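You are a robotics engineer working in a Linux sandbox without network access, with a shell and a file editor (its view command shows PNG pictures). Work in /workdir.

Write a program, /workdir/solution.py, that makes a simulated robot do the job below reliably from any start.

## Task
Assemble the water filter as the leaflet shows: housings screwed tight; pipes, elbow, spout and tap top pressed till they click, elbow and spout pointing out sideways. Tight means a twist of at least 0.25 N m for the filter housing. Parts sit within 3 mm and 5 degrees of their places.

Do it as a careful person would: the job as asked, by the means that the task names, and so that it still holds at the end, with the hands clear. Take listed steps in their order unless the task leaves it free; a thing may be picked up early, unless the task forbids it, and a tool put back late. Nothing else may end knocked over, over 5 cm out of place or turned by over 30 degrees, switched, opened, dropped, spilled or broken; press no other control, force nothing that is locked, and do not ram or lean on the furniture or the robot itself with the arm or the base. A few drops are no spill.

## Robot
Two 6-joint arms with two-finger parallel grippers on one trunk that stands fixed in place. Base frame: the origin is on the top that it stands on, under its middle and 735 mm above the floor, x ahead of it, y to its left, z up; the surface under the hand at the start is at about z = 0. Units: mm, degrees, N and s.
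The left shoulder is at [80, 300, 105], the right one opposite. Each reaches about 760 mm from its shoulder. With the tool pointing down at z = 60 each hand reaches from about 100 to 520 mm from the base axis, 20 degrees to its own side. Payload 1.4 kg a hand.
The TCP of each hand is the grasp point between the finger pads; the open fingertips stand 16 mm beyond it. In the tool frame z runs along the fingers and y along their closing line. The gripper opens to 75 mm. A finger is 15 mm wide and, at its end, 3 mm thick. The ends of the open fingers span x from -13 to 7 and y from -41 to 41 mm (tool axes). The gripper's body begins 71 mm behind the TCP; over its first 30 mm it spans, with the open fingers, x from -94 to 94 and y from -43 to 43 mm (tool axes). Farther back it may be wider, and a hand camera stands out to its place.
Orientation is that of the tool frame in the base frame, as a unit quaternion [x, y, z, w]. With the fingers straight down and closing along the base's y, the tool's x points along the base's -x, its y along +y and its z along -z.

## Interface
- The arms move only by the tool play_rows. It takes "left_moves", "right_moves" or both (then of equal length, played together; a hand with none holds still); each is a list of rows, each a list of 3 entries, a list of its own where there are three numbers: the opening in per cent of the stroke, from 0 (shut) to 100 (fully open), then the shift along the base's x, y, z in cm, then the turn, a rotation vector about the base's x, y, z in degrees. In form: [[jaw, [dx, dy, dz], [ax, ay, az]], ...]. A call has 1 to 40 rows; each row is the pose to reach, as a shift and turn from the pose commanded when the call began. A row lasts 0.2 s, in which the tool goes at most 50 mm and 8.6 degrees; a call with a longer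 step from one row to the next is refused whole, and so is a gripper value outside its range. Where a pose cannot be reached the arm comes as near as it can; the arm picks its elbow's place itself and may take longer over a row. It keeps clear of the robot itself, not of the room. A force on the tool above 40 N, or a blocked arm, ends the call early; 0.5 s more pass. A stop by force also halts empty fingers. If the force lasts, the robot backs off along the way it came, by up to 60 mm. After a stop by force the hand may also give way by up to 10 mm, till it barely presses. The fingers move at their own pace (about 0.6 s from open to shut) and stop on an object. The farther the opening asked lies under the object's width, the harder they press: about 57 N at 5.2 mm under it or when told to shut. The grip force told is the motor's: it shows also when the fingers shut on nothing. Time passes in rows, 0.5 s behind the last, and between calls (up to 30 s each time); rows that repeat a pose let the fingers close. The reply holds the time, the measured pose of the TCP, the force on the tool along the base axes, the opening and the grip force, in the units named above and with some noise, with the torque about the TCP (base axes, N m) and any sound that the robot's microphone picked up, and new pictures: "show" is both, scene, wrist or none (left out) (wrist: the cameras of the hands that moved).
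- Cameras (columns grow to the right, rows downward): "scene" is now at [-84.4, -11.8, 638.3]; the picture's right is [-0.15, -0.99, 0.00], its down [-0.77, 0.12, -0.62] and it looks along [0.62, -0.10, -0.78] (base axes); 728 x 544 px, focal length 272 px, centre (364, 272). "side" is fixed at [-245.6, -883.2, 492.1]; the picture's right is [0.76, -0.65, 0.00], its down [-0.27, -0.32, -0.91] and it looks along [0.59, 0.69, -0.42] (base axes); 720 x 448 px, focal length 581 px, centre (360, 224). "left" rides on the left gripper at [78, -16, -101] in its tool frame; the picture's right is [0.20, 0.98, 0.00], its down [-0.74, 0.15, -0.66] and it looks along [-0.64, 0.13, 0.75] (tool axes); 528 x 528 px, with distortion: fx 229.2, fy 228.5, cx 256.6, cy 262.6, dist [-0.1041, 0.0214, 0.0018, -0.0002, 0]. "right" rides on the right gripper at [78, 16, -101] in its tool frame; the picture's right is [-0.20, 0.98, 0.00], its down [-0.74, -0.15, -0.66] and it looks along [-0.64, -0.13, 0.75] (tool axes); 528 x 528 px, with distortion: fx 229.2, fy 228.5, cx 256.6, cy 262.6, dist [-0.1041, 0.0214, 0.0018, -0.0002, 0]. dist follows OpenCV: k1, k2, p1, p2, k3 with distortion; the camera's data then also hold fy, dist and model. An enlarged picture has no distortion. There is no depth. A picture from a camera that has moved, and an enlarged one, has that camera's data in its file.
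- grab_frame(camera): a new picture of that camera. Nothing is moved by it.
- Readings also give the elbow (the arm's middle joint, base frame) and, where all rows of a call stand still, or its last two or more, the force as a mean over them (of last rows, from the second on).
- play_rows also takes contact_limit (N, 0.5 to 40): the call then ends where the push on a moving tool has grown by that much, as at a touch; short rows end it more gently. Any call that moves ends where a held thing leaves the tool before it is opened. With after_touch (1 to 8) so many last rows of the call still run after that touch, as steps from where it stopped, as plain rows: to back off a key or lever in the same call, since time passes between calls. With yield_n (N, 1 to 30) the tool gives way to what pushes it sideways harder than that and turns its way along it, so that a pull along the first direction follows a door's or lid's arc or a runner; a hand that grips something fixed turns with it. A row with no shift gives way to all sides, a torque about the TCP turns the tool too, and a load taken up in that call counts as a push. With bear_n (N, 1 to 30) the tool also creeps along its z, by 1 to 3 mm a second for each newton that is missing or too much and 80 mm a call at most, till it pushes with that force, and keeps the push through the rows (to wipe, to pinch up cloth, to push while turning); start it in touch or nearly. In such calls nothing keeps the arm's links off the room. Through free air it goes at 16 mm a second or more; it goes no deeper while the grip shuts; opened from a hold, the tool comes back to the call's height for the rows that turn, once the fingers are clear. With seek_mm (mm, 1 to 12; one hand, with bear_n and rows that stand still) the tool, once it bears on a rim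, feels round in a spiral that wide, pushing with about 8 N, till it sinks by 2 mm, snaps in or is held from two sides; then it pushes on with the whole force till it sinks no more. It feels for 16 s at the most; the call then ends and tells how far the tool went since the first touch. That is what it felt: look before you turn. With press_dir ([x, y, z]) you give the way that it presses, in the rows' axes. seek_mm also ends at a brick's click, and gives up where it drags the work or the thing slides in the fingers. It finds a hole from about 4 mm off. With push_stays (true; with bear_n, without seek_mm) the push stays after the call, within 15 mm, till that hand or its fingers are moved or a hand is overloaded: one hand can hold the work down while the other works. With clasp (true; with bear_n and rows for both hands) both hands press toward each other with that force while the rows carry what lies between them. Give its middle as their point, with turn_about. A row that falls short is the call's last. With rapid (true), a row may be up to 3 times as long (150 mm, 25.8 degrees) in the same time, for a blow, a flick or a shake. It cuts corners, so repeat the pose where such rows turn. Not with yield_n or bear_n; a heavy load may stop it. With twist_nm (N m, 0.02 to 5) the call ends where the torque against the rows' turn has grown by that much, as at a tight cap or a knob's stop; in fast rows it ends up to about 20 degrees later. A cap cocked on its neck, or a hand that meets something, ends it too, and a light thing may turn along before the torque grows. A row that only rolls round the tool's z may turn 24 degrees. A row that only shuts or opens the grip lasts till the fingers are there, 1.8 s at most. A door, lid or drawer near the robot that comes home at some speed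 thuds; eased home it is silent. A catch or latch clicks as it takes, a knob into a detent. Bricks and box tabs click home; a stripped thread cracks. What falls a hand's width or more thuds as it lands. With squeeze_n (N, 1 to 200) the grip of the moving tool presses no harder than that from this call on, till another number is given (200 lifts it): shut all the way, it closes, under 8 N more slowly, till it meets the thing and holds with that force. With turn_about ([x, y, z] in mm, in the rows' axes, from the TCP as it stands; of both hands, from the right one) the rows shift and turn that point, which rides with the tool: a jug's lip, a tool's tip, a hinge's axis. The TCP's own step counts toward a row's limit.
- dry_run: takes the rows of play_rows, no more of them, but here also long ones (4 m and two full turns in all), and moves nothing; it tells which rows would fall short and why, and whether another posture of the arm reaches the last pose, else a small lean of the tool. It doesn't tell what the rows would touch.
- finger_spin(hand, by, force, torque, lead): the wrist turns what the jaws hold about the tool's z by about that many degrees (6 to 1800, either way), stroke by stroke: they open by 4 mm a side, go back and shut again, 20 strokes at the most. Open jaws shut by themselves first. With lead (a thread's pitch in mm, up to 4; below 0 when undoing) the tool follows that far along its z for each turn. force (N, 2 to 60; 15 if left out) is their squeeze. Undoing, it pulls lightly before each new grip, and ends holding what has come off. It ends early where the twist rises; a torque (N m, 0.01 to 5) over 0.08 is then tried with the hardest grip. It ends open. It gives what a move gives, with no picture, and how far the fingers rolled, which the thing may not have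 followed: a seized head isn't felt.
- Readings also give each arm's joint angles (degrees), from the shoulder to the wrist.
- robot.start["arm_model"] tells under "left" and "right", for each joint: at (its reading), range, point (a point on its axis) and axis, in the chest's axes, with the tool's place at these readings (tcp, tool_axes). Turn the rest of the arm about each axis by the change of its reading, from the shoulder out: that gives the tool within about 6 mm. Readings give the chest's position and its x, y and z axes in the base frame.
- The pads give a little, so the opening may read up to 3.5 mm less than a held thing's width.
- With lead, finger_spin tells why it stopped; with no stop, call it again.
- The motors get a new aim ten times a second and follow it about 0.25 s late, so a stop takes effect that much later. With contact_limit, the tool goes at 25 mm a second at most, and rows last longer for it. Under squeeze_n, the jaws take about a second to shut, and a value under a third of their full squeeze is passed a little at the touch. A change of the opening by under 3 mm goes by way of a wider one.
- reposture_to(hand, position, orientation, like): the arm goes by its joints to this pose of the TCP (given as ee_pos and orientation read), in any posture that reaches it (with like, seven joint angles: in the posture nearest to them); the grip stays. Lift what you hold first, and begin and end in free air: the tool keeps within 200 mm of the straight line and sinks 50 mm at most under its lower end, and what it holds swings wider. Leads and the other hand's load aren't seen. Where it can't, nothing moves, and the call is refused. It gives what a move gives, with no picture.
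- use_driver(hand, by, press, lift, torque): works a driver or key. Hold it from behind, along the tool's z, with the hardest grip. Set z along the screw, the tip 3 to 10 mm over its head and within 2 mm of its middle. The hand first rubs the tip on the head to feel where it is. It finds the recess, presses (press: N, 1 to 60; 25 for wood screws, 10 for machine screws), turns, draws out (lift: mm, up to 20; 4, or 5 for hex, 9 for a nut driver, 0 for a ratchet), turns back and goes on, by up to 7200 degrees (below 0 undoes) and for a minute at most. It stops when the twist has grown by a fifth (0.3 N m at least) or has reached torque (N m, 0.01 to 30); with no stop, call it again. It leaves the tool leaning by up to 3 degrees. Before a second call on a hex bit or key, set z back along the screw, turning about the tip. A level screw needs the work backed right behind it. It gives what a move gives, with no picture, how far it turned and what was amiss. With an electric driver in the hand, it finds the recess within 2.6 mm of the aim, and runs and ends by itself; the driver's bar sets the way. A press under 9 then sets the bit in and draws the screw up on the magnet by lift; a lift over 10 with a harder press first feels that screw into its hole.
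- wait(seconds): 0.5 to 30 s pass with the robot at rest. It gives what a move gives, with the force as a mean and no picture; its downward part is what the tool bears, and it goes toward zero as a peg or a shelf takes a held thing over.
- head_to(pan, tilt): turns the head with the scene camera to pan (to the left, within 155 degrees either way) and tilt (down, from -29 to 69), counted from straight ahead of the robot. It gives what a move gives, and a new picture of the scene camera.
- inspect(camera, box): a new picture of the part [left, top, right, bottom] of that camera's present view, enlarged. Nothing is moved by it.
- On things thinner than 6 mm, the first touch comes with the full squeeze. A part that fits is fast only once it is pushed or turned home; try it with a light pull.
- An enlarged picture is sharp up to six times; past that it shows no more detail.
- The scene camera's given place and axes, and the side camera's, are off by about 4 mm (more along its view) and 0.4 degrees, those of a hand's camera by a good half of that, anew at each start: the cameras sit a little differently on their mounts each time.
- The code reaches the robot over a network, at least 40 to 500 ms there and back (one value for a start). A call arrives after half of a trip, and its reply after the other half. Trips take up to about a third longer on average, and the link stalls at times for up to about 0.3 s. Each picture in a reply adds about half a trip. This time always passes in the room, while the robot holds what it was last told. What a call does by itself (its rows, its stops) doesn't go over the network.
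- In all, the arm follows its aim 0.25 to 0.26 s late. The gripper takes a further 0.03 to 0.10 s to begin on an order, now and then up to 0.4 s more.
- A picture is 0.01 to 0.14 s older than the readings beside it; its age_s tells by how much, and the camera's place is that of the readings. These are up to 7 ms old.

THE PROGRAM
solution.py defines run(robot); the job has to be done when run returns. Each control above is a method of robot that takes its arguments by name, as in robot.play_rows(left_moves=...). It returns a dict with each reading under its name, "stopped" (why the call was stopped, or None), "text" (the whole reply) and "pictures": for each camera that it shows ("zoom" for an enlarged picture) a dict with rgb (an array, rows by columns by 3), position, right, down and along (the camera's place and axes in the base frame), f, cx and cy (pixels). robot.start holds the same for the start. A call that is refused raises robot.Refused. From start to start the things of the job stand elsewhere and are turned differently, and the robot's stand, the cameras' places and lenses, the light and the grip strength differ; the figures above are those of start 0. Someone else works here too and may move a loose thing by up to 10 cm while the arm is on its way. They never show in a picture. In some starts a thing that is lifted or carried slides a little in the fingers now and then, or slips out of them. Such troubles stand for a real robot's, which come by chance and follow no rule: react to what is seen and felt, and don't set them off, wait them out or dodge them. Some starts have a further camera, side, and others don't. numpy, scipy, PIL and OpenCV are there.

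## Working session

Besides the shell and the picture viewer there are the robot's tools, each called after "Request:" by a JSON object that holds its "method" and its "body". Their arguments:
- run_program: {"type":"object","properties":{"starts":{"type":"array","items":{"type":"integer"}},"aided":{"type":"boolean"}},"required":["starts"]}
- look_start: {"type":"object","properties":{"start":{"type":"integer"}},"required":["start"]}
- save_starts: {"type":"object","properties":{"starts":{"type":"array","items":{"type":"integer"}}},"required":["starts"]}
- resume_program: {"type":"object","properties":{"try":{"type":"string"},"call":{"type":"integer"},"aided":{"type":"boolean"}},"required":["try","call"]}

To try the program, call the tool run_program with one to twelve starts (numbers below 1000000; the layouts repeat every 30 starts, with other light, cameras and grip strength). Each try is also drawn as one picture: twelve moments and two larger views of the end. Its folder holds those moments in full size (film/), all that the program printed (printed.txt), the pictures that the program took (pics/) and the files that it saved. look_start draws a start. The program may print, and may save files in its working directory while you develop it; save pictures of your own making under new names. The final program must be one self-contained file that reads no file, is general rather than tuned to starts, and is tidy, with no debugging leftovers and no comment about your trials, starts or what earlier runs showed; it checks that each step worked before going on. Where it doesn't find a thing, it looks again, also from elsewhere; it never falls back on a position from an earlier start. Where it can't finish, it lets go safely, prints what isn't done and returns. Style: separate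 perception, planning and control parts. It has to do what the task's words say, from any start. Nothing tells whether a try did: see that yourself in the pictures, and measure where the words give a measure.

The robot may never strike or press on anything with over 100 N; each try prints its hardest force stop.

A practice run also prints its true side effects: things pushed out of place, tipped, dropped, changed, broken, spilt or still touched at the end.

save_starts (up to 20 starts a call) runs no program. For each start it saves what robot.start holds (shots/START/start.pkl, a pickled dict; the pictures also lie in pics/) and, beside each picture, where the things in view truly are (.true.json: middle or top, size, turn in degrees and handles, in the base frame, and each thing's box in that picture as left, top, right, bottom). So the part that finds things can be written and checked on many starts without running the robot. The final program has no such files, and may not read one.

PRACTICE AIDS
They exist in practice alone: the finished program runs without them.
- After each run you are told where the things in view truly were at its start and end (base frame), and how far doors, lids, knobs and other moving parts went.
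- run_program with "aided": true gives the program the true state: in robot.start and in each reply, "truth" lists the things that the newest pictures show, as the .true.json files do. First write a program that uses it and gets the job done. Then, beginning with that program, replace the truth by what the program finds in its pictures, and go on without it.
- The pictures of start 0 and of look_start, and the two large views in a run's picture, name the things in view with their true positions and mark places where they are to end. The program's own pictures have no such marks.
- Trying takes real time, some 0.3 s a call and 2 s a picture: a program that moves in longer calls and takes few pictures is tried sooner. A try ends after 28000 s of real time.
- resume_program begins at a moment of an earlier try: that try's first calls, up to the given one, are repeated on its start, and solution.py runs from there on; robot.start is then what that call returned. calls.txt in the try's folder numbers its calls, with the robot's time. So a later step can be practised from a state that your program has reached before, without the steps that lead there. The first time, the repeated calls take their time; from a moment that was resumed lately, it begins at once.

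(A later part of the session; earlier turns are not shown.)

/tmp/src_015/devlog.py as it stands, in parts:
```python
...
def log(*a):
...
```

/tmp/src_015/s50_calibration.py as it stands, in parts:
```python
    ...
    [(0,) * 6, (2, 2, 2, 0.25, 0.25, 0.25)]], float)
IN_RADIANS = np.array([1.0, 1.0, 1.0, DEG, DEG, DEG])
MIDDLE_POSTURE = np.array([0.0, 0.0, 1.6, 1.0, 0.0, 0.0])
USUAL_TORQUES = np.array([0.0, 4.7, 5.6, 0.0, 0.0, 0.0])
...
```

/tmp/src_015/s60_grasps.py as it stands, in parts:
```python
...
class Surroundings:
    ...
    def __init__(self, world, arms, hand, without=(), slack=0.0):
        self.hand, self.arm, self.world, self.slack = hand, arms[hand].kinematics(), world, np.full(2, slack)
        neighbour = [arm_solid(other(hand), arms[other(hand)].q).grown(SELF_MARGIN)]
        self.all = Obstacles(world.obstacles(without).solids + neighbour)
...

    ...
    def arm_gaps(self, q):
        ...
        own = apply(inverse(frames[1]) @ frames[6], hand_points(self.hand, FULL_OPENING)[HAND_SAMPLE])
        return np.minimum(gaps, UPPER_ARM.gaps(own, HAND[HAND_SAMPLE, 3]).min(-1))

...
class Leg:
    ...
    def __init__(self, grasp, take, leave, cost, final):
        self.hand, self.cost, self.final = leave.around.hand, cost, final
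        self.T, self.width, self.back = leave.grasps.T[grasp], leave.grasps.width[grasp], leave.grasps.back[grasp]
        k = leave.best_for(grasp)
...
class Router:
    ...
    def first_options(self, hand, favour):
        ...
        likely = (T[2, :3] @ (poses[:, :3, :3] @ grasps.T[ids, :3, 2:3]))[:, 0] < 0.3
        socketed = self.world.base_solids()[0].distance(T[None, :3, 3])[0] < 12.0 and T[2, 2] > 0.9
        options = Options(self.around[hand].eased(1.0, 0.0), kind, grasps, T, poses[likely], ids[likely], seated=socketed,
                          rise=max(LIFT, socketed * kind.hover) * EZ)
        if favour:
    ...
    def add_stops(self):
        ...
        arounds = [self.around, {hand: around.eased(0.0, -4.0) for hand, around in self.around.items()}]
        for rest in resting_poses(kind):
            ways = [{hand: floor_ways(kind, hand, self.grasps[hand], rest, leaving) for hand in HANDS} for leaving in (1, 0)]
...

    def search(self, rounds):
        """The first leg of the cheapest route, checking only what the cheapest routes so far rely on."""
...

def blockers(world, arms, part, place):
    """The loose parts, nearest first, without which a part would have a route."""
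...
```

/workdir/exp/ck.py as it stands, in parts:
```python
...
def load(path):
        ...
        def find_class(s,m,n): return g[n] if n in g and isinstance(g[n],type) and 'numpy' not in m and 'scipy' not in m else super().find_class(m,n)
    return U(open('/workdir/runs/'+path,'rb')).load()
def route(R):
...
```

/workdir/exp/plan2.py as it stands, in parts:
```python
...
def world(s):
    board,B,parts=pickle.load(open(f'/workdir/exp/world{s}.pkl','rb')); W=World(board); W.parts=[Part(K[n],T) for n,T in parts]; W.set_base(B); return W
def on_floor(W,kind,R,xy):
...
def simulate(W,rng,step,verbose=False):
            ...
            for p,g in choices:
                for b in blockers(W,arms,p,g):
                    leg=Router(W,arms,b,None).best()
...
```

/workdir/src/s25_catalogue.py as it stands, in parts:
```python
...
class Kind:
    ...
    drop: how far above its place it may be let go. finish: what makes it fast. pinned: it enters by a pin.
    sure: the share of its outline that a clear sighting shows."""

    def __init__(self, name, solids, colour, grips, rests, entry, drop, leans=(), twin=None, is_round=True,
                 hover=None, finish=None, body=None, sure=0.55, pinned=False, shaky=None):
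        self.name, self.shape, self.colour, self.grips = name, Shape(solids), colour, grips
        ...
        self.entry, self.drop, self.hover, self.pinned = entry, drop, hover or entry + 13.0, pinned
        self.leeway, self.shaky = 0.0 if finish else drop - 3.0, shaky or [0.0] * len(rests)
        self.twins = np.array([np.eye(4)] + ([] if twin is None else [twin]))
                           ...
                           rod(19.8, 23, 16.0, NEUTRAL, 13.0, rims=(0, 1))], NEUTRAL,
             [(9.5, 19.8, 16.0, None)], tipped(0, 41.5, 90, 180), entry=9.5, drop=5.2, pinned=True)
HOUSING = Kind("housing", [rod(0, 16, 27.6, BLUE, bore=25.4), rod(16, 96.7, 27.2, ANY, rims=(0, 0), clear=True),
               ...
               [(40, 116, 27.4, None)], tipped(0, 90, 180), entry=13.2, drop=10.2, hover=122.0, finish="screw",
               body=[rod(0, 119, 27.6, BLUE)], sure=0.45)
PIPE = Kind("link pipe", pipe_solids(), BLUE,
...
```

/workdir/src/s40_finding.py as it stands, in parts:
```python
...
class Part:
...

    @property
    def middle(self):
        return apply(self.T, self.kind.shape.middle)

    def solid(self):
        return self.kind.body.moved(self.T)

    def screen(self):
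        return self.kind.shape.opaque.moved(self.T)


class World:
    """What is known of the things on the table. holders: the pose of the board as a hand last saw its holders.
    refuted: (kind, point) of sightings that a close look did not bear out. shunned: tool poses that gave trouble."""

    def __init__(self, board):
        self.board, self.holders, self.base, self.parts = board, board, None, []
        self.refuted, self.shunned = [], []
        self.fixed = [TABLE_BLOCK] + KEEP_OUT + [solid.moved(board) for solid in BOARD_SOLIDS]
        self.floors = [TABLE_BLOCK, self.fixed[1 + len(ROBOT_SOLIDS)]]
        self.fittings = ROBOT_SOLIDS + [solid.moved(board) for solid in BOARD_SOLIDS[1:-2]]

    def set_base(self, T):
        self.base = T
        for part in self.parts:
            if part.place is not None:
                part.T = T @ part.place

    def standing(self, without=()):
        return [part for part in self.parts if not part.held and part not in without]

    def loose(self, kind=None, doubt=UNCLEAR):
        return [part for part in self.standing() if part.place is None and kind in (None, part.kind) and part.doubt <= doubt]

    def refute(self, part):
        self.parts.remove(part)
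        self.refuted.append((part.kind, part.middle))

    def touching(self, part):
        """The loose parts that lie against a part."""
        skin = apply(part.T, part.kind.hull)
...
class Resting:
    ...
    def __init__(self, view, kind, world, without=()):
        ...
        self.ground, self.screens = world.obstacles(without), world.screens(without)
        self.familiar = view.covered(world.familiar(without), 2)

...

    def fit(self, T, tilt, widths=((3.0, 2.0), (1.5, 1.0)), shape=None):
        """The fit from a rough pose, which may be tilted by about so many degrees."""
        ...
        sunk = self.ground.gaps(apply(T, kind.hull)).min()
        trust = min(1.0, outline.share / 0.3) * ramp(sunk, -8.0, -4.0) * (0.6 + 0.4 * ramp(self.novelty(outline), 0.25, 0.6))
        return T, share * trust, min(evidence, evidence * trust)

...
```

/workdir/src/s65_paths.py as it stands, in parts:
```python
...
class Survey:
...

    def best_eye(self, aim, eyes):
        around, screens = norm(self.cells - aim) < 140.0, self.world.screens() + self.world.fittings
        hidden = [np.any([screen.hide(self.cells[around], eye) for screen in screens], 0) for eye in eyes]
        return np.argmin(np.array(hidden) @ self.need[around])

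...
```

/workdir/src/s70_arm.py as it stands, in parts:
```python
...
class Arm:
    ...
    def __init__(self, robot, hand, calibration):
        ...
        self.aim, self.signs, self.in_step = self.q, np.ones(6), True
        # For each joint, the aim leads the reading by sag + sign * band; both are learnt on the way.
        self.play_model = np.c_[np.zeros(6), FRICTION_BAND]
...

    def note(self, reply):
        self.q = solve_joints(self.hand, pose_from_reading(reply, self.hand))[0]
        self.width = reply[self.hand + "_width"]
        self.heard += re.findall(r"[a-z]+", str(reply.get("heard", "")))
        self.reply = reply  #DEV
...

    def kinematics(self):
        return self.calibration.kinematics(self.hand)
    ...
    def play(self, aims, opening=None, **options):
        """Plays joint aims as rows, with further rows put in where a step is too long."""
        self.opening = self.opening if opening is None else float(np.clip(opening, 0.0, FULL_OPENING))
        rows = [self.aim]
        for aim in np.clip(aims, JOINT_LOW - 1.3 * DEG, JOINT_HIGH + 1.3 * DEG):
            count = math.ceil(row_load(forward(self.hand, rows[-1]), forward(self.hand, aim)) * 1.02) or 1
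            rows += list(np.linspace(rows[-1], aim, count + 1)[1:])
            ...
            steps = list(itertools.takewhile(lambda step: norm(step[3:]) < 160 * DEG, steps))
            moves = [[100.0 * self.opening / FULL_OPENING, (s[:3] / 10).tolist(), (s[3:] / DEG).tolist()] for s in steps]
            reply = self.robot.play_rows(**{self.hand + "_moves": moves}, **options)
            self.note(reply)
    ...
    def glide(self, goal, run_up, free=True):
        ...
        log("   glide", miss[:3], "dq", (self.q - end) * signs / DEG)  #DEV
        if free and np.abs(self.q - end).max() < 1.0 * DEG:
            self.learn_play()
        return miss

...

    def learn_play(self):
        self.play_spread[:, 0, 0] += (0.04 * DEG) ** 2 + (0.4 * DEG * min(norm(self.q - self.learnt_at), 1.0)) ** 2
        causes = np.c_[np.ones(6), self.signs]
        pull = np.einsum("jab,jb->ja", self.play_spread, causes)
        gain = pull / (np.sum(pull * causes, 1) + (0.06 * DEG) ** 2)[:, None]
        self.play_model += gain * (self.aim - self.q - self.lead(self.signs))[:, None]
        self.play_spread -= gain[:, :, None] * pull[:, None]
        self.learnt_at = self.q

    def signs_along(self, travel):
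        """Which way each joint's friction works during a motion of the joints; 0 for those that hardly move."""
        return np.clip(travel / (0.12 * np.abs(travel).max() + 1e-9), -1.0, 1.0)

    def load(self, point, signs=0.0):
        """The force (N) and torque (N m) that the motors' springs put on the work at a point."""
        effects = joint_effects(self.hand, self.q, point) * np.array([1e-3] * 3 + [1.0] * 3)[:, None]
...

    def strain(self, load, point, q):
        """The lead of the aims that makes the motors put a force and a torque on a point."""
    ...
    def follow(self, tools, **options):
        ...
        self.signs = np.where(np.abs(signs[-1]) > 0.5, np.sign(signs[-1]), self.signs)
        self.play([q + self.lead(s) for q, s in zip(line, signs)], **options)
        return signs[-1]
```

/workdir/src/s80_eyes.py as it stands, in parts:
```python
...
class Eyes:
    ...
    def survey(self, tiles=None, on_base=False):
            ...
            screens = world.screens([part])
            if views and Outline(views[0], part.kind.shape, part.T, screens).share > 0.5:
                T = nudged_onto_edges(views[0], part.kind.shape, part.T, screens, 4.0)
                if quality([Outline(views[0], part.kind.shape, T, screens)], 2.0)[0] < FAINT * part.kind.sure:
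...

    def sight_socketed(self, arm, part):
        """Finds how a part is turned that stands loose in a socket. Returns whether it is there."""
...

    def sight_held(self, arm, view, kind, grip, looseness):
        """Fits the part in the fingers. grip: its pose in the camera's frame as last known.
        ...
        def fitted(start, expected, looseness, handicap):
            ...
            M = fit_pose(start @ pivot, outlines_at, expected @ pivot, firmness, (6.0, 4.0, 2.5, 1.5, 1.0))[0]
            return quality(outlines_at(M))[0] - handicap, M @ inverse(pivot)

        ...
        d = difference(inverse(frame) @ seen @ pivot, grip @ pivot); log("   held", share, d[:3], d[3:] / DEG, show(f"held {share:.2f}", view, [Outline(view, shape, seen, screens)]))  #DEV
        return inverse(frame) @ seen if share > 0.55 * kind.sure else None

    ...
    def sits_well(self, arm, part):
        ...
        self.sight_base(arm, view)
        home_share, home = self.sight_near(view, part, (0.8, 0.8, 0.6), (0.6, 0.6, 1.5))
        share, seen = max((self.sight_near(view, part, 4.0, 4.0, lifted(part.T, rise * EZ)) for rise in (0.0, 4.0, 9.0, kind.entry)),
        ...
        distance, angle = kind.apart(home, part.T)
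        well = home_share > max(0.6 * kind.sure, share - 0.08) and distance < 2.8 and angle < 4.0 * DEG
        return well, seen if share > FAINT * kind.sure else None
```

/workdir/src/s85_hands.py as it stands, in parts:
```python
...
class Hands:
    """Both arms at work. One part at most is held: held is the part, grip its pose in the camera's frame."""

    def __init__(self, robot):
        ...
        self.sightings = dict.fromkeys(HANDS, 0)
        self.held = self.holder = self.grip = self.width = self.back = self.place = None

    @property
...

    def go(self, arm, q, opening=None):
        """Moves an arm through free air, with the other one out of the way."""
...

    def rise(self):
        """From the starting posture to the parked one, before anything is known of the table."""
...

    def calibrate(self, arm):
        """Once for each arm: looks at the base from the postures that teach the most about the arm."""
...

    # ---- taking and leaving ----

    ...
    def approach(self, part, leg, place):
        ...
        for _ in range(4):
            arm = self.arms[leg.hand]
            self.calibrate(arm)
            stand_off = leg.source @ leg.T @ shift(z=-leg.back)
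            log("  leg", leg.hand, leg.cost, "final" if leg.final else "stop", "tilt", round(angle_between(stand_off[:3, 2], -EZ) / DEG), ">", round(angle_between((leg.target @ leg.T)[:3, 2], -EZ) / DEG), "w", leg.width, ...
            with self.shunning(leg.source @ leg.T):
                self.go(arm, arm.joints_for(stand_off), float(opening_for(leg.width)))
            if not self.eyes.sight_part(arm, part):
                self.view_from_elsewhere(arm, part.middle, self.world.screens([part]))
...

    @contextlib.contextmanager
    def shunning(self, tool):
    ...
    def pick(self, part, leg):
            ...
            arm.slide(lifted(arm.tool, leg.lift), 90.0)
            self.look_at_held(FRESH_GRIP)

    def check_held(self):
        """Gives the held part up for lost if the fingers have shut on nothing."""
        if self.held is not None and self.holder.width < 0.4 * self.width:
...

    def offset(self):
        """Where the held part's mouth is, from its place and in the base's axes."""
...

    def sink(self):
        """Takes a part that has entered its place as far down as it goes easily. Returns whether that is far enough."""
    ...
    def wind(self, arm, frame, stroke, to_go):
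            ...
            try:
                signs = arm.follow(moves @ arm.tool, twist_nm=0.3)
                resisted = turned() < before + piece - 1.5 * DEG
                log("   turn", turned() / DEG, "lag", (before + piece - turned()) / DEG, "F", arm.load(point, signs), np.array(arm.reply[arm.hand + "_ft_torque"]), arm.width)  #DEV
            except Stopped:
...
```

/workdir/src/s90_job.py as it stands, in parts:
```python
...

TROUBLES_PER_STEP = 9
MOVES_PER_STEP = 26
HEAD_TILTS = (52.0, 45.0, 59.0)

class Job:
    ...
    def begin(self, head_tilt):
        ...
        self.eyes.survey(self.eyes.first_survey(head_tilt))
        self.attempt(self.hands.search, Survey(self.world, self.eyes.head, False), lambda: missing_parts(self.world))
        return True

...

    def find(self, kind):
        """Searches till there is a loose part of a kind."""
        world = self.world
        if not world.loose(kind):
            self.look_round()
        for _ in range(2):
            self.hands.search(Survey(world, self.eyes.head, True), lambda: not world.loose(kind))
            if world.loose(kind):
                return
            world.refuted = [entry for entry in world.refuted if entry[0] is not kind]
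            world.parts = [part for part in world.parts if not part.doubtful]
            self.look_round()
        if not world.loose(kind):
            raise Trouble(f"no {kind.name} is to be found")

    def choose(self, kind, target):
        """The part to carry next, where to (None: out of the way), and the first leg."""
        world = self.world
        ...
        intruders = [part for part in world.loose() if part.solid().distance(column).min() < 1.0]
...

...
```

View /workdir/v/m.png

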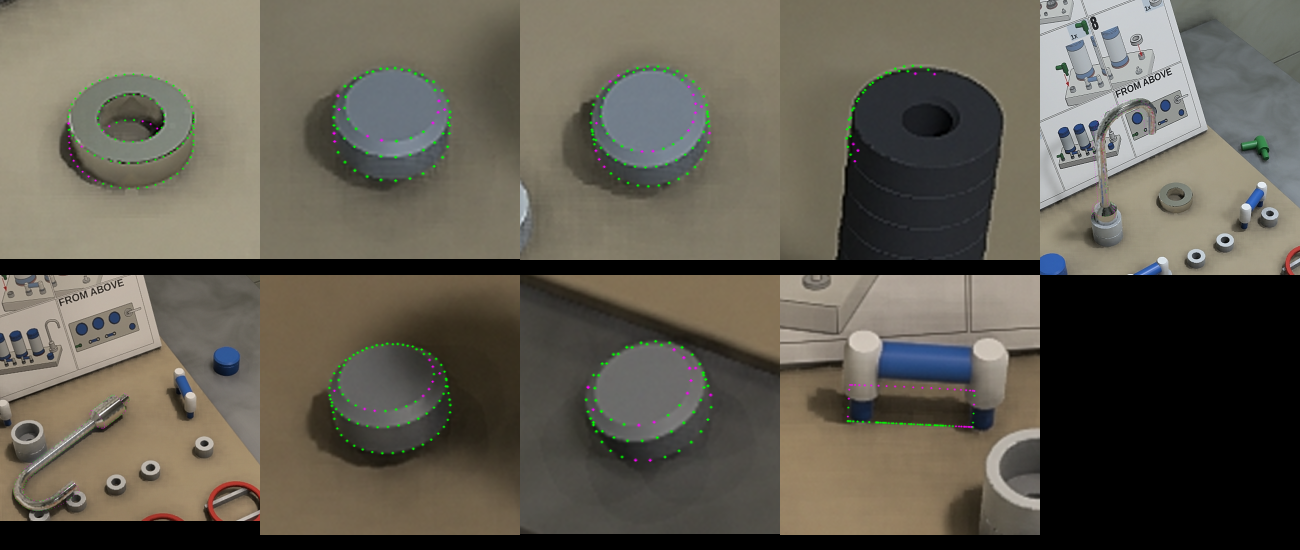

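```bash
cd /workdir && export OMP_NUM_THREADS=1 && cat > /tmp/e3.py <<'EOF'
import sys; sys.path.insert(0,'/workdir/exp'); from ed import *
f='s25_catalogue.py'
sub(f,'body=[rod(0, 119, 27.6, BLUE)], sure=0.45)','body=[rod(0, 119, 27.6, BLUE)], sure=0.43)')
sub(f,'''    sure: the share of its outline that a clear sighting shows."""''','''    play: how far it may lie aside in its place. sure: the share of its outline that a clear sighting shows."""''')
sub(f,'pinned=False, shaky=None):','pinned=False, shaky=None, play=0.8):')
sub(f,'self.leeway, self.shaky = 0.0 if finish else drop - 3.0, shaky or [0.0] * len(rests)','self.leeway, self.shaky, self.play = 0.0 if finish else drop - 3.0, shaky or [0.0] * len(rests), play')
sub(f,'entry=9.5, drop=5.2, pinned=True)','entry=9.5, drop=5.2, pinned=True, play=2.0)')
f='s40_finding.py'
sub(f,'view.covered(world.familiar(without), 2)','view.covered(world.familiar(without), int(np.clip(2.0 / view.table_scale(), 2, 8)))')
sub(f,'''        trust = min(1.0, outline.share / 0.3) * ramp(sunk, -8.0, -4.0) * (0.6 + 0.4 * ramp(self.novelty(outline), 0.25, 0.6))
''','''        trust = (np.interp(outline.share, (0.0, 0.3, 0.55), (0.0, 0.75, 1.0)) * ramp(sunk, -8.0, -4.0)
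                 * np.interp(self.novelty(outline), (0.25, 0.6), (0.6, 1.0)))
''')
f='s50_calibration.py'
sub(f,'IN_RADIANS = np.array([1.0, 1.0, 1.0, DEG, DEG, DEG])\n','')
f='s60_grasps.py'
sub(f,'''        self.hand, self.arm, self.world, self.slack = hand, arms[hand].kinematics(), world, np.full(2, slack)
''','''        self.hand, self.arm, self.world, self.slack = hand, arms[hand].kinematics(), world, np.array([slack, min(slack, 3.0)])
''')
sub(f,'return np.minimum(gaps, UPPER_ARM.gaps(own, HAND[HAND_SAMPLE, 3]).min(-1))','return np.minimum(gaps, UPPER_ARM.gaps(own, HAND[HAND_SAMPLE, 3]).min(-1)) + 2.0 * self.slack[0]')
sub(f,'''        self.hand, self.cost, self.final = leave.around.hand, cost, final
''','''        self.hand, self.cost, self.final, self.slack = leave.around.hand, cost, final, leave.around.slack[0]
''')
sub(f,'''        socketed = self.world.base_solids()[0].distance(T[None, :3, 3])[0] < 12.0 and T[2, 2] > 0.9
''','''        socketed = T[2, 2] > 0.9 and (self.world.base_solids()[0].distance(T[None, :3, 3])[0] < 12.0
                                      or self.world.socket_under(self.part) is not None)
''')
sub(f,'rise=max(LIFT, socketed * kind.hover) * EZ)','rise=max(LIFT, socketed * (kind.hover + 20.0 * (kind is SPOUT))) * EZ)')
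cut(f,'        for rest in resting_poses(kind):','    def search(self, rounds)','''        for rest, shaky in zip(resting_poses(kind), kind.shaky):
            ways = [{hand: floor_ways(kind, hand, self.grasps[hand], rest, leaving) for hand in HANDS} for leaving in (1, 0)]
            yaws = [0.0] if kind.is_round and abs(rest[2, 2]) > 0.9 else np.arange(12) * 30 * DEG
            for spot, yaw in itertools.product(spots, yaws):
                station = pose(position=spot) @ turn(2, yaw)
                self.stops.append([{hand: Options(around[hand], kind, self.grasps[hand], station, *way[hand])
                                    for hand in HANDS} for way, around in zip(ways, arounds)])
                for options in self.stops[-1][0].values():
                    options.cost += shaky
        for socket in self.world.sockets(kind) if self.place is not None else []:
            if set(self.world.intruders(kind, socket)) <= {self.part} and not (kind is SPOUT and not self.world.over_base(socket[:3, 3])):
                for yaw in [0.0] if kind is PIPE else np.arange(12) * 30 * DEG:
                    options = {hand: self.seat_options(hand, socket @ turn(2, yaw)) for hand in HANDS}
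                    self.stops.append([options, options])

''')
cut(f,'def blockers(',None,'''def blockers(world, arms, part, place, slack):
    """The loose parts, nearest first, without which a part would have a route."""
    spots = [part.middle] + ([] if place is None else [place[:3, 3]])
    distance = lambda other: min(other.solid().distance(np.array(spots)))
    near = sorted((other for other in world.loose() if other is not part and distance(other) < 220.0), key=distance)
    has_route = lambda gone: gone and Router(world, arms, part, place, ignoring=gone, slack=slack).best() is not None
    if not has_route(near):
        return []
    for other in near[::-1]:
        fewer = [kept for kept in near if kept is not other]
        near = fewer if has_route(fewer) else near
    return near
''')
f='s70_arm.py'
cut(f,'        # For each joint, the aim leads','    def note(','''        self.forget_play()

    def forget_play(self):
        """For each joint, the aim leads the reading by sag + sign * band; both are learnt on the way."""
        self.play_model = np.c_[np.zeros(6), FRICTION_BAND]
        self.play_spread = np.tile(np.diag([0.3 * DEG, 0.15 * DEG]) ** 2, (6, 1, 1))
        self.learnt_at = self.q

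''')
sub(f,'''        self.width = reply[self.hand + "_width"]
''','''        self.width, self.time = reply[self.hand + "_width"], reply["time"]
''')
sub(f,'''        """Plays joint aims as rows, with further rows put in where a step is too long."""
        self.opening = self.opening if opening is None else float(np.clip(opening, 0.0, FULL_OPENING))
        rows = [self.aim]
''','''        """Plays joint aims as rows, with further rows put in where a step is too long.
        The fingers open at once, but narrow only in the last rows."""
        before, rows = self.opening, [self.aim]
        self.opening = before if opening is None else float(np.clip(opening, 0.0, FULL_OPENING))
''')
sub(f,'''            moves = [[100.0 * self.opening / FULL_OPENING, (s[:3] / 10).tolist(), (s[3:] / DEG).tolist()] for s in steps]
''','''            jaws = [max(self.opening, before * (len(rows) - k > 3)) * 100.0 / FULL_OPENING for k in range(len(steps))]
            moves = [[jaw, (step[:3] / 10).tolist(), (step[3:] / DEG).tolist()] for jaw, step in zip(jaws, steps)]
''')
sub(f,'''        if free and np.abs(self.q - end).max() < 1.0 * DEG:
            self.learn_play()
''','''        if free:
            self.learn_play()
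''')
cut(f,'    def learn_play','    def signs_along','''    def learn_play(self):
        """Learns from where the joints have come to rest. If that is far off, the command itself has drifted."""
        self.play_spread[:, 0, 0] += (0.04 * DEG) ** 2 + (0.4 * DEG * min(norm(self.q - self.learnt_at), 1.0)) ** 2
        causes, surprise = np.c_[np.ones(6), self.signs], self.aim - self.q - self.lead(self.signs)
        pull = np.einsum("jab,jb->ja", self.play_spread, causes)
        variance = np.sum(pull * causes, 1) + (0.06 * DEG) ** 2
        self.play_model += pull * (surprise / variance)[:, None]
        self.play_spread -= pull[:, :, None] * pull[:, None] / variance[:, None, None]
        self.learnt_at = self.q
        if (np.abs(surprise) > 0.6 * DEG + 2.0 * np.sqrt(variance)).any() or np.abs(self.play_model[:, 0]).max() > 1.1 * DEG:
            log("   drift", surprise / DEG, self.play_model[:, 0] / DEG)  #DEV
            self.synchronise()
            self.forget_play()

''')
cut(f,'    def load(self','    def strain','')
sub(f,'''        self.play([q + self.lead(s) for q, s in zip(line, signs)], **options)
        return signs[-1]''','''        self.play([q + self.lead(s) for q, s in zip(line, signs)], **options)''')

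f='s80_eyes.py'
cut(f,'    def sight_socketed(','    def sight_held(','''    def sight_fixture(self, arm, view, on_base, more_screens=()):
        """Returns whether the base is seen, or else the holders on the board."""
        if on_base:
            return self.sight_base(arm, view, more_screens)
        world = self.world
        screens = [part.screen() for part in world.standing()] + world.base_solids() + list(more_screens)
        seen = self.sight(arm, view, SOCKET_HOLDERS, world.board, screens, spread((2.5, 2.5, 1.0), (0.3, 0.3, 0.4)))
        world.holders = world.holders if seen is None else seen
        return seen is not None

    def sight_part(self, arm, part):
        """Looks at a loose part from close by. Returns how clearly it shows (1 and more is clear, 0 not at all),
        and its pose as the hand sees it; None if too much of it is hidden."""
        kind, world, socket = part.kind, self.world, self.world.socket_under(part)
        view = self.wrist_view(arm, part.middle, 1.15 * kind.shape.reach + (24.0 if socket is None else 55.0))
        on_base, screens = world.over_base(part.middle), world.screens([part])
        if Outline(view, kind.shape, part.T, screens).share < 0.4:
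            log("   hidden", show("hidden", view, [Outline(view, kind.shape, part.T, screens)]))  #DEV
            return None
        if socket is not None:
            local = inverse(world.fixture(on_base)) @ socket
            self.sight_fixture(arm, view, on_base)
            socket = world.fixture(on_base) @ local
        small = coarsened(view, 0.42)
        resting = Resting(small, kind, world, [part])
        if socket is None:
            T, share, evidence = resting.fit(nudged_onto_edges(small, kind.shape, part.T, screens, 12.0), 8.0, ((5.0, 3.0), (2.0, 1.0)))
        else:
            T, share, evidence = resting.socketed(socket, np.array([-15, 0, 15]))
        fits = Finder([small], world, on_base).candidates(kind, 2, (apply(part.T, search_shape(kind).middle), 22.0), [part])
        log("   look", "prior", share, evidence, [f[1:] for f in fits])  #DEV
        fits += [(T, share, evidence + 0.15 * abs(evidence) + 2.0)] * bool(share > FAINT * kind.sure)
        if not fits:
            log("   not there", resting.shows_colour(part.T), show("not there", view, [Outline(view, kind.shape, part.T, screens)]))  #DEV
            return 0.1 * resting.shows_colour(part.T), part.T
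        T, share, _ = fit = max(fits, key=lambda fit: fit[2])
        if world.socket_under(Part(kind, T)) is None:
            T = self.refined(arm, view, kind, resting.levelled(fit)[0], screens)
        else:  #DEV
            log("   socketed", show(f"socketed {share:.2f}", view, [Outline(view, kind.shape, T, screens)]))  #DEV
        return share / kind.sure, min(T @ kind.equals(SPINS * 3), key=lambda C: norm(difference(C, part.T)[3:]))

    def refined(self, arm, view, kind, T, screens):
        """A resting part's pose from the full picture; the level of the table tells about the arm too."""
        lowest = apply(T, kind.corners)[apply(T, kind.corners)[:, 2].argmin()]
        sunk = 0.7 if abs(lowest[2] - self.world.floor(lowest)) < 1.0 else 2.5
        tilt = 0.7 if sunk < 1.0 and kind.apart(kind.levelled(T), T)[1] < 1.0 * DEG else 5.0
        seen = self.sight(arm, view, kind.shape, T, screens, spread((8.0, 8.0, sunk), (tilt, tilt, 5.0)), T, FAINT * kind.sure)
        return T if seen is None else seen

''')
sub(f,'return quality(outlines_at(M))[0] - handicap, M @ inverse(pivot)','return quality(outlines_at(M), max(1.5, 0.3 / view.pixel_size(M[:3, 3])))[0] - handicap, M @ inverse(pivot)')
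sub(f,'if share > 0.55 * kind.sure else None','if share > 0.42 * kind.sure else None')
sub(f,'(0.8, 0.8, 0.6), (0.6, 0.6, 1.5))','(kind.play, kind.play, 0.6), (0.6, 0.6, 1.5))')
sub(f,'distance < 2.8 and','distance < 1.7 + 1.4 * kind.play and')
sub(f,'''            if views and Outline(views[0], part.kind.shape, part.T, screens).share > 0.5:
''','''            if views and part.doubt != UNCLEAR and Outline(views[0], part.kind.shape, part.T, screens).share > 0.5:
''')
sub('s40_finding.py','''    def fit(self, T, tilt,''','''    def shows_colour(self, T):
        """Whether the part's own colour, if it has a vivid one, shows where it is thought to lie."""
        region = self.view.covered([self.kind.body.moved(T)], 4) & ~self.familiar
        return self.kind.colour in VIVID and (self.view.tint(self.kind.colour)[region] > 0.5).sum() > 0.08 * region.sum() + 30

    def fit(self, T, tilt,''')

f='s85_hands.py'
sub(f,'''    """Both arms at work. One part at most is held: held is the part, grip its pose in the camera's frame."""
''','''    """Both arms at work. One part at most is held: held is the part, grip its pose in the camera's frame,
    place where it is being seated, in the frame of the base or else of the board's holders."""
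''')
sub(f,'''        self.held = self.holder = self.grip = self.width = self.back = self.place = None
''','''        self.held = self.holder = self.grip = self.width = self.back = self.place = self.on_base = None
''')
cut(f,'    def go(self, arm','    def rise(','''    def go_to_any(self, arm, postures, opening=None):
        """Moves an arm through free air to the first of some postures that has a free way. Returns whether any has."""
        pathfinder = self.pathfinder(arm, opening)
        path = next(filter(None, (pathfinder.path(arm.q, q) for q in postures[:4])), None)
        if path is not None:
            arm.travel(path, opening)
        return path is not None

    def go(self, arm, q, opening=None):
        self.make_way(arm)
        if not self.go_to_any(arm, [q], opening):
            raise Trouble(f"there is no free way for the {arm.hand} arm")

    def make_way(self, arm):
        self.park(self.arms[other(arm.hand)])

    def park(self, arm):
        if np.abs(arm.q - PARKED).max() > 4 * DEG:
            if not self.go_to_any(arm, [PARKED]):
                arm.slide(lifted(arm.tool, 30.0 * EZ))
                if not self.go_to_any(arm, [PARKED]):
                    raise Trouble(f"there is no free way back for the {arm.hand} arm")
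            arm.synchronise(PARKED)

''')
cut(f,'    def calibrate(self','    # ---- taking and leaving','''    def view_base(self, arm):
        """Looks at the base from the posture that teaches the most about it and about the arm."""
        world, hand = self.world, arm.hand
        self.make_way(arm)
        aim = apply(world.base, np.array([self.random.uniform(-60, 60), 0.0, 20.0]))
        distances = (270, 360) if self.sightings[hand] < 2 else (220, 330)
        postures = self.pathfinder(arm).viewpoints(aim, distances, world.screens(base=False), 40.0)[0][:30]
        costs = [np.linalg.slogdet(self.calibration.expect(hand, (q, np.zeros(6)), aim)[1])[1] + 1.5 * np.abs(q - arm.q).max()
                 for q in postures]
        self.sightings[hand] += 1
        if self.go_to_any(arm, postures[np.argsort(costs)]) and not self.eyes.sight_base(arm, self.eyes.wrist_view(arm)):
            self.sightings[hand] -= 0.75
            raise Trouble("the base is not where it was")

    def calibrate(self, arm):
        """Gets an arm ready for work: the other one out of its way, and its own errors known."""
        self.make_way(arm)
        while self.sightings[arm.hand] < 6:
            self.view_base(arm)

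    def nearest_arm(self, point):
        return min(self.arms.values(), key=lambda arm: norm(ARM_FOOT[arm.hand] - point) - 150.0 * (self.sightings[arm.hand] > 5))

    def view_from_elsewhere(self, arm, part, earlier):
        """Brings the hand's camera to where it sees a part from another side than from some earlier places.
        Returns whether there is such a place."""
        self.calibrate(arm)
        for distances in ((130 + 0.6 * part.kind.shape.reach, 220), (190, 330)):
            postures, eyes = self.pathfinder(arm).viewpoints(part.middle, distances, self.world.screens([part]), 30.0)
            novelty = np.min([angle_between(eyes - part.middle, eye - part.middle) for eye in earlier], 0)
            costs = 0.3 * np.abs(postures - arm.q).max(1) - np.minimum(novelty, 50 * DEG)
            if self.go_to_any(arm, postures[np.argsort(costs)]):
                return True
        return False

    def examine(self, arm, part, at_hand=False):
        """Looks at a loose part from close by, and from further sides till it shows clearly. at_hand: the first look
        is from where the hand is. Returns whether the part is there; if not, it is struck off."""
        eyes, looks = [arm.eye], []
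        for count in range(3):
            if (count or not at_hand) and not self.view_from_elsewhere(arm, part, eyes):
                break
            eyes.append(arm.eye)
            looks += filter(None, [self.eyes.sight_part(arm, part)])
            if looks and (looks[-1][0] > 0.95 or sum(not clarity for clarity, _ in looks) == 2):
                break
        clarity, T = max(looks, key=lambda look: look[0], default=(1.0 - part.doubt, part.T))
        log("   examined", part.kind.name, [c for c, _ in looks], "moved", apply(T, part.kind.shape.middle) - part.middle, part.kind.apart(T, part.T)[1] / DEG)  #DEV
        if clarity < 0.95 and 2 * sum(not clarity for clarity, _ in looks) > len(looks):
            self.world.refute(part)
            return False
        part.T, part.doubt = T, CLEAR if clarity > 0.95 else UNCLEAR
        return True

    def verify(self, kinds):
        """Examines the faint sightings of some kinds."""
        for part in self.world.loose():
            if part.doubt == UNCHECKED and part.kind in kinds:
                self.examine(self.nearest_arm(part.middle), part)

    def search(self, survey, kinds, found):
        """Looks with the hands' cameras where the head sees badly, till parts of some kinds are found."""
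        self.verify(kinds)
        while not found() and survey.worth_while():
            aim = survey.next_aim()
            arm = self.nearest_arm(aim)
            self.calibrate(arm)
            postures, eyes = self.pathfinder(arm).viewpoints(aim, (200, 300), [], 50.0)
            if self.go_to_any(arm, postures[survey.best_eyes(aim, eyes[:25])]):
                view = self.eyes.wrist_view(arm, aim, 170.0)
                survey.seen(view)
                Finder([view], self.world, survey.on_base).add_missing()
                log("  search", aim, "missing", [k.name for k in missing_parts(self.world, CLEAR)], show("search", view, [Outline(view, p.kind.shape, p.T, self.world.screens([p]), 6) for p in self.world.loose()]), now())  #DEV
                self.verify(kinds)

''')
cut(f,'            if not self.eyes.sight_part(arm, part):','    @contextlib.contextmanager','''            before = arm.q
            if not self.examine(arm, part, at_hand=True):
                raise Trouble(f"the {part.kind.name} is not where it was")
            routers = (Router(self.world, self.arms, part, place, favour=(arm.hand, before), slack=leg.slack + more) for more in (0.0, 1.5))
            leg = next(filter(None, (router.best() for router in routers)), None)
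            if leg is None:
                raise Trouble(f"the {part.kind.name} cannot be brought to its place")
            blind = np.abs(arm.q - before).max() > 1.0 * DEG
            if leg.hand == arm.hand and (blind or row_load(arm.tool, leg.source @ leg.T @ shift(z=-leg.back)) < 2.2):
                break
        return leg

''')
sub(f,'''        arm = self.arms[leg.hand]
        with self.shunning(leg.source @ leg.T):
            self.reach(''','''        arm = self.arms[leg.hand]
        part.misses += 1
        with self.shunning(leg.source @ leg.T):
            self.reach(''')
sub(f,'''            self.look_at_held(FRESH_GRIP)

    def check_held''','''            self.look_at_held(FRESH_GRIP)
        part.misses, part.doubt = 0, CLEAR

    def check_held''')
cut(f,'    def offset(self)','    def sink(self)','''    @property
    def fixture(self):
        return self.world.fixture(self.on_base)

    def offset(self):
        """Where the held part's mouth is, from its place and in the fixture's axes."""
        return apply(inverse(self.fixture), self.held_pose()[:3, 3]) - self.place[:3, 3]

    def over_place(self, height, aside=np.zeros(3)):
        return self.tool_for(self.fixture @ lifted(self.place, aside + height * EZ))

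    def hover(self, height, run_up, aside=np.zeros(3)):
        """Brings the held part exactly over its place."""
        for _ in range(3):
            if norm(self.holder.glide(self.over_place(height, aside), run_up * EZ)[:3]) < 3.0:
                return
        raise Trouble(f"the {self.held.kind.name} does not come to stand over its place")

    def look_at_place(self, looseness):
        """Sees the held part and its place in one picture."""
        world, kind = self.world, self.held.kind
        view = self.look_at_held(looseness, 85.0)
        screens = [kind.shape.opaque.moved(self.held_pose())]
        if not self.eyes.sight_fixture(self.holder, view, self.on_base, screens):
            raise Trouble(f"the place for the {kind.name} is not to be seen")
        for below in world.standing() if kind is GUIDE else ():
            if below.kind in (SEDIMENT, CARBON, RESIN) and below.place is not None and norm((below.place - self.place)[:2, 3]) < 5.0:
                share, T = self.eyes.sight_near(view, below, (1.2, 1.2, 0.6), 0.5, screens=screens)
                top = apply(inverse(world.base) @ T, 90.5 * EZ)
                log("   support", share, top - below.place[:3, 3], show("support", view, [Outline(view, below.kind.shape, T, screens)]))  #DEV
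                if share > 0.3:
                    self.place = pose(self.place[:3, :3], top)
        log("  at", self.offset())  #DEV
        around = Surroundings(world, self.arms, self.holder.hand, slack=max(3.0, self.slack + 1.0))
        tools = np.array([self.over_place(height) for height in (0.0 if kind.finish == "click" else kind.drop, kind.entry + 13.0)])
        if around.solve(tools)[1].min() < 2.0 * DEG or around.hand_gaps(tools, self.width).min() < -0.5:
            raise Trouble(f"the {kind.name} has moved in the fingers")

    def seat(self, leg):
        """Lowers the held part into a place; at the end of its route, a part that clicks is pressed home."""
        arm, kind = self.holder, self.held.kind
        upright = kind.twins[-1] if leg.target[2, 2] < 0 else np.eye(4)
        self.on_base, self.slack = self.world.over_base(leg.target[:3, 3]), leg.slack
        self.place, self.grip = inverse(self.fixture) @ leg.target @ upright, self.grip @ upright
        # A spare socket may stand higher than the part's own.
        entry = kind.entry + (3.0 if self.on_base and not leg.final else 0.0)
        self.go(arm, arm.joints_for(self.over_place(kind.hover + entry - kind.entry)))
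        self.look_at_place(FRESH_GRIP)
        if kind is HOUSING:
            self.hover(kind.hover - 3.0, 5.0)
            arm.slide(self.over_place(entry + 14.0))
        for aside in TRIES:
            self.hover(entry + 5.0, 8.0, aside)
            self.look_at_place(KNOWN_GRIP)
            arm.glide(self.over_place(kind.entry - 3.5, aside), (entry - kind.entry + 9.0) * EZ, free=False)
            self.calibration.loosen_base((0.7, 0.7, 0.2), (0.1, 0.1, 0.2))
            log("  entered", self.offset(), "of", kind.entry)  #DEV
            for _ in range(2):
                astray = (aside - self.offset()) * (1.0, 1.0, 0.0)
                if self.offset()[2] > kind.entry - 2.5 and norm(astray) < 4.0:
                    self.push(3.5, 1.0, astray)
            entered = self.offset()[2] < kind.entry - 2.5 and norm(self.offset()[:2]) < 6.0
            if entered and (self.press() if leg.final and kind.finish == "click" else self.sink()):
                return
            self.withdraw(entry + 11.0)
        raise Misfit(f"the {kind.name} does not go in")

    def withdraw(self, height):
        """Takes the held part straight up to a height over its place."""
        self.holder.relax()
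        self.holder.slide(lifted(self.holder.tool, (height - self.offset()[2]) * self.fixture[:3, 2]))

    def lower(self, height):
        if self.offset()[2] > height + 1.5:
            self.holder.slide(lifted(self.holder.tool, (height - self.offset()[2]) * self.fixture[:3, 2]), 25.0)
            log("  down", self.offset())  #DEV

    def push(self, force, depth, aside=np.zeros(3)):
        """Pushes the held part down with a force, following it by a depth, and sideways by a small shift.
        Returns how far it sank."""
        down, aside = -self.fixture[:3, 2], self.fixture[:3, :3] @ aside
        load, step = force * down + aside * min(1.0, 1.5 / (norm(aside) + 1e-9)), depth * down + aside
        step = self.holder.bear(np.r_[load, 0, 0, 0], self.held_pose()[:3, 3], np.r_[step, 0, 0, 0])
        log("  push", force, self.offset(), "read", np.array(self.holder.reply[self.holder.hand + "_wrist_force"]), self.holder.width)  #DEV
        return step[:3] @ down

''')
sub(f,'self.place = self.on_base = None','self.place = self.on_base = self.slack = None')
sub(f,'''                signs = arm.follow(moves @ arm.tool, twist_nm=0.3)''','''                arm.follow(moves @ arm.tool, twist_nm=0.3)''')
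sub(f,'''"F", arm.load(point, signs), ''','')
sub(f,'''            if not part.finished:
                raise Trouble("the housing jams before it is down" if firm else "the housing does not take the thread")
''','''            if not part.finished:
                raise Trouble("the housing jams before it is down" if firm else "the housing does not take the thread")
        self.view_base(arm)
''')
sub('s70_arm.py','''    def kinematics(self):''','''    @property
    def eye(self):
        return apply(self.tool, CAMERA_AT[self.hand])

    def kinematics(self):''')
sub('s65_paths.py','''    def best_eye(self, aim, eyes):
''','''    def best_eyes(self, aim, eyes):
        """The numbers of the camera's places, those first from which least is hidden."""
''')
sub('s65_paths.py','return np.argmin(np.array(hidden) @ self.need[around])','return np.argsort([row @ self.need[around] for row in hidden])')

f='s90_job.py'
sub(f,'''TROUBLES_PER_STEP = 9
MOVES_PER_STEP = 26
''','''TROUBLES_PER_STEP = 14
MOVES_PER_STEP = 40
LONGEST_JOB = 4500.0
''')
sub(f,'''        self.attempt(self.hands.search, Survey(self.world, self.eyes.head, False), lambda: missing_parts(self.world))
''','''        all_found = lambda: not missing_parts(self.world, CLEAR)
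        self.attempt(self.hands.search, Survey(self.world, self.eyes.head, False), [kind for kind, _ in STEPS], all_found)
''')
cut(f,'    def find(self','    def onward(','''    def find(self, kind):
        """Searches till there is a loose part of a kind that is seen clearly, or at least from close by."""
        world, hands = self.world, self.hands
        found = lambda: world.loose(kind)
        for part in world.loose(kind):
            if part.doubt != CLEAR and part.misses > 1:
                world.refute(part)
        if not world.loose(kind, CLEAR):
            hands.verify([kind])
        for _ in range(2):
            if not found():
                self.look_round()
                hands.search(Survey(world, self.eyes.head, True), [kind], found)
            if found():
                return
            world.refuted = [entry for entry in world.refuted if entry[0] is not kind]
            world.parts = [part for part in world.parts if part.doubt == CLEAR]
        raise Trouble(f"no {kind.name} is to be found")

    def cheapest(self, choices, slack):
        """Of some parts with their goals, the one that is easiest to carry, with its goal and its first leg."""
        routes = [(part, goal, Router(self.world, self.arms, part, goal, slack=slack).best()) for part, goal in choices]
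        return min((route for route in routes if route[2] is not None), default=None,
                   key=lambda route: route[2].cost + 8.0 * route[0].doubt + 4.0 * route[0].misses)

    def unburdened(self, route, slack):
        """A part that is hard to see or to take is first freed of what lies against it."""
        part = route[0]
        if part.doubt == UNCLEAR or part.misses > 1:
            freeing = self.cheapest([(near, None) for near in self.world.touching(part)], slack)
            if freeing is not None:
                part.doubt, part.misses = min(part.doubt, UNCHECKED), 0
                return freeing
        return route

    def choose(self, kind, target):
        """The part to carry next, where to (None: out of the way), and the first leg. The margins are cut only
        as far as need be."""
        world = self.world
        intruders = world.intruders(kind, target)
        if not intruders:
            self.find(kind)
        choices = [(part, target if part.kind is kind else None) for part in intruders[:1] or world.loose(kind)]
        for slack in (0.0, 2.0, 4.0):
            route = self.cheapest(choices, slack)
            if route is not None:
                return self.unburdened(route, slack)
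            for blocker in (blocker for choice in choices if slack for blocker in blockers(world, self.arms, *choice, slack)):
                route = self.cheapest([(blocker, None)], 0.0) or self.cheapest([(blocker, None)], slack)
                log("  blocker", blocker.kind.name, blocker.middle, slack, route is not None)  #DEV
                if route is not None:
                    return route
        world.shunned = []
        for part, _ in choices:
            self.hands.examine(self.hands.nearest_arm(part.middle), part)
        raise Trouble(f"there is no way to bring the {kind.name} to its place")

''')
sub(f,'for slack in (1.5, 3.0):','for slack in (1.5, 3.0, 4.5):')
sub(f,'''        if not well and part.kind.finish != "click":
            self.hands.view_from_elsewhere(arm, part.middle, self.world.screens([part]))
''','''        if not well and part.kind.finish != "click" and self.hands.view_from_elsewhere(arm, part, [arm.eye]):
''')
sub(f,'''            if troubles == TROUBLES_PER_STEP:''','''            if troubles == TROUBLES_PER_STEP or max(arm.time for arm in self.arms.values()) > LONGEST_JOB:''')
EOF
python3 /tmp/e3.py && python3 - <<'EOF'
import sys; sys.path.insert(0,'/workdir/exp'); from ed import *
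sub('/workdir/exp/ck.py',"    return U(open('/workdir/runs/'+path,'rb')).load()","""    job=U(open('/workdir/runs/'+path,'rb')).load(); W=job.world
    if not hasattr(W,'holders'):
        W.holders=W.board
        for p in W.parts: p.doubt=int(p.doubtful); p.misses=0
    return job""")
sub('/workdir/exp/plan2.py','blockers(W,arms,p,g)','blockers(W,arms,p,g,0.)')
EOF
python3 build.py dev exp/t2.py && python3 exp/lint.py | tail -8; cat > /tmp/q.py <<'EOF'
import sys; sys.path.insert(0,'/workdir/exp')
from why import *
for run,step in [a.split(':') for a in sys.argv[1:]]:
    job=at('015_start'+run,int(step)); W=job.world; kind,place=STEPS[int(step)]
    for p in W.loose(kind):
        for slack in (0,2,4):
            t0=time.time(); R=Router(W,job.arms,p,W.base@place,slack=slack); r=route(R)
            print(run,step,kind.name,p.middle.round(),'up',p.T[2,:3].round(1),'slack',slack,f'{time.time()-t0:.0f}s',r)
            if not r.startswith('NONE'): break
            if slack: print('   blockers',[(b.kind.name,b.middle.round()) for b in blockers(W,job.arms,p,W.base@place,slack)],f'{time.time()-t0:.0f}s')
EOF
(python3 /tmp/q.py 5:8 6:7 15:15 7:15 > /tmp/a.txt 2>&1 & python3 /tmp/q.py 17:15 15:6 3:14 17:8 > /tmp/b.txt 2>&1; wait; cat /tmp/a.txt /tmp/b.txt)
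```

```text
3326 lines
unused local tile scene_tiles
unused local tool place
unused local fitted sight_held
unused local eyes view_from_elsewhere
unused local slack cheapest
never used ['deadline', 'restore', 'run']
unknown attrs ['CDLL', 'LOCK_EX', 'LOCK_NB', 'Refused', 'STEP', 'environ', 'equations', 'flock', 'format_exc', 'grab_frame', 'head_to', 'inspect', 'mallopt', 'play_rows', 'reposture_to', 'truth', 'vertices']
long lines 34
5 8 top guide [186. 300.  11.] up [-0. -0.  1.] slack 0 0s 5.0
  left w32 gc2.2 z[-0.5  0.  -0.9]: tilt30 c1.4 at[186. 300.  -0.] up[ 0. -0.  1.] > tilt30 c1.5 at[374. 144. 140.] up[-0.  0.  1.]S
6 7 top guide [255. 141.  23.] up [-0. -0.  1.] slack 0 0s NONE take=False
6 7 top guide [255. 141.  23.] up [-0. -0.  1.] slack 2 0s NONE take=False
   blockers [('top guide', array([244., 136.,  45.]))] 1s
6 7 top guide [255. 141.  23.] up [-0. -0.  1.] slack 4 0s NONE take=False
   blockers [('top guide', array([244., 136.,  45.]))] 1s
6 7 top guide [244. 136.  45.] up [-0.   0.7  0.7] slack 0 0s 2.9
  right w32 gc2.2 z[ 0.3  0.  -1. ]: tilt47 c0.5 at[252. 138.  36.] up[ 0.2 -0.6  0.7] > tilt15 c0.2 at[284. -83. 138.] up[ 0. -0.  1.]S
15 15 trim ring [ 171. -270.    5.] up [-0.  0.  1.] slack 0 1s NONE take=False
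15 15 trim ring [ 171. -270.    5.] up [-0.  0.  1.] slack 2 1s 4.3
  right w40 gc2.0 z[0.4 0.  0.9]: tilt23 c1.4 at[ 171. -270.   11.] up[ 0.  0. -1.] > tilt23 c0.9 at[407.  61.  59.] up[ 0.  0. -1.]S
7 15 trim ring [ 704. -424.   40.] up [0.  0.6 0.8] slack 0 1s NONE take=True
7 15 trim ring [ 704. -424.   40.] up [0.  0.6 0.8] slack 2 0s NONE take=True
   blockers [] 1s
7 15 trim ring [ 704. -424.   40.] up [0.  0.6 0.8] slack 4 0s NONE take=True
   blockers [] 1s
17 15 trim ring [107. -34.  20.] up [-0.  1. -0.] slack 0 2s 12.0
  right w40 gc1.3 z[ 1.   0.  -0.1]: tilt17 c0.0 at[107. -40.  20.] up[-1.   0.3  0. ] > tilt48 c1.9 at[ 175. -528.   11.] up[-0.6 -0.   0.8]
  right w40 gc1.6 z[ 0.  0. -1.]: tilt0 c0.1 at[ 175. -528.    0.] up[0. 0. 1.] > tilt1 c0.1 at[ 122. -151.   43.] up[-0. -0.  1.]S
15 6 top guide [543. 289.  23.] up [-0. -0.  1.] slack 0 0s NONE take=True
15 6 top guide [543. 289.  23.] up [-0. -0.  1.] slack 2 0s 11.6
  left w32 gc2.1 z[ 0.8  0.  -0.6]: tilt53 c2.8 at[543. 289.  12.] up[ 0. -0.  1.] > tilt52 c6.7 at[651.  65. 140.] up[-0.  0.  1.]S
15 6 top guide [517. 407.  23.] up [ 0. -0.  1.] slack 0 0s NONE take=True
15 6 top guide [517. 407.  23.] up [ 0. -0.  1.] slack 2 0s 9.3
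  left w32 gc2.1 z[ 0.8  0.  -0.6]: tilt53 c0.5 at[517. 407.  12.] up[ 0. -0.  1.] > tilt52 c6.7 at[651.  65. 140.] up[-0.  0.  1.]S
15 6 top guide [380. 474.  12.] up [ 0. -0.  1.] slack 0 0s NONE take=True
15 6 top guide [380. 474.  12.] up [ 0. -0.  1.] slack 2 0s 17.3
  left w32 gc1.4 z[-0.3  0.  -1. ]: tilt15 c0.0 at[380. 474.   0.] up[0. 0. 1.] > tilt26 c0.0 at[168.  42.   3.] up[0.7 0.  0.7]
  left w32 gc2.1 z[ 0.8  0.  -0.6]: tilt24 c0.0 at[168.  42.   3.] up[-0.6 -0.3  0.7] > tilt52 c6.7 at[651.  65. 140.] up[-0.  0.  1.]S
3 14 elbow [ 494. -663.   13.] up [ 0.1 -0.8  0.6] slack 0 2s 13.0
  right w34 gc1.9 z[ 0.   0.3 -1. ]: tilt39 c1.2 at[ 489. -680.    2.] up[ 0.1 -0.8  0.6] > tilt15 c0.1 at[ 358. -416.   12.] up[-0. -0.  1.]S
  right w15 gc1.3 z[-0.5  0.  -0.9]: tilt30 c0.4 at[ 358. -416.   12.] up[-0. -0.  1.]S > tilt31 c1.1 at[ 163. -187.   42.] up[-0. -0.  1.]S
17 8 top guide [169. 145.  11.] up [ 0. -0. -1.] slack 0 2s 22.3
  right w32 gc1.6 z[-0.7  0.   0.7]: tilt45 c0.7 at[169. 145.  23.] up[-0.  0. -1.] > tilt34 c3.1 at[ 171. -536.   19.] up[ 1.   0.  -0.2]
  right w32 gc2.1 z[-0.7  0.  -0.7]: tilt52 c2.9 at[ 169. -538.   16.] up[0.9 0.5 0. ] > tilt46 c4.9 at[ 204. -159.  137.] up[-0.  0.  1.]S
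```

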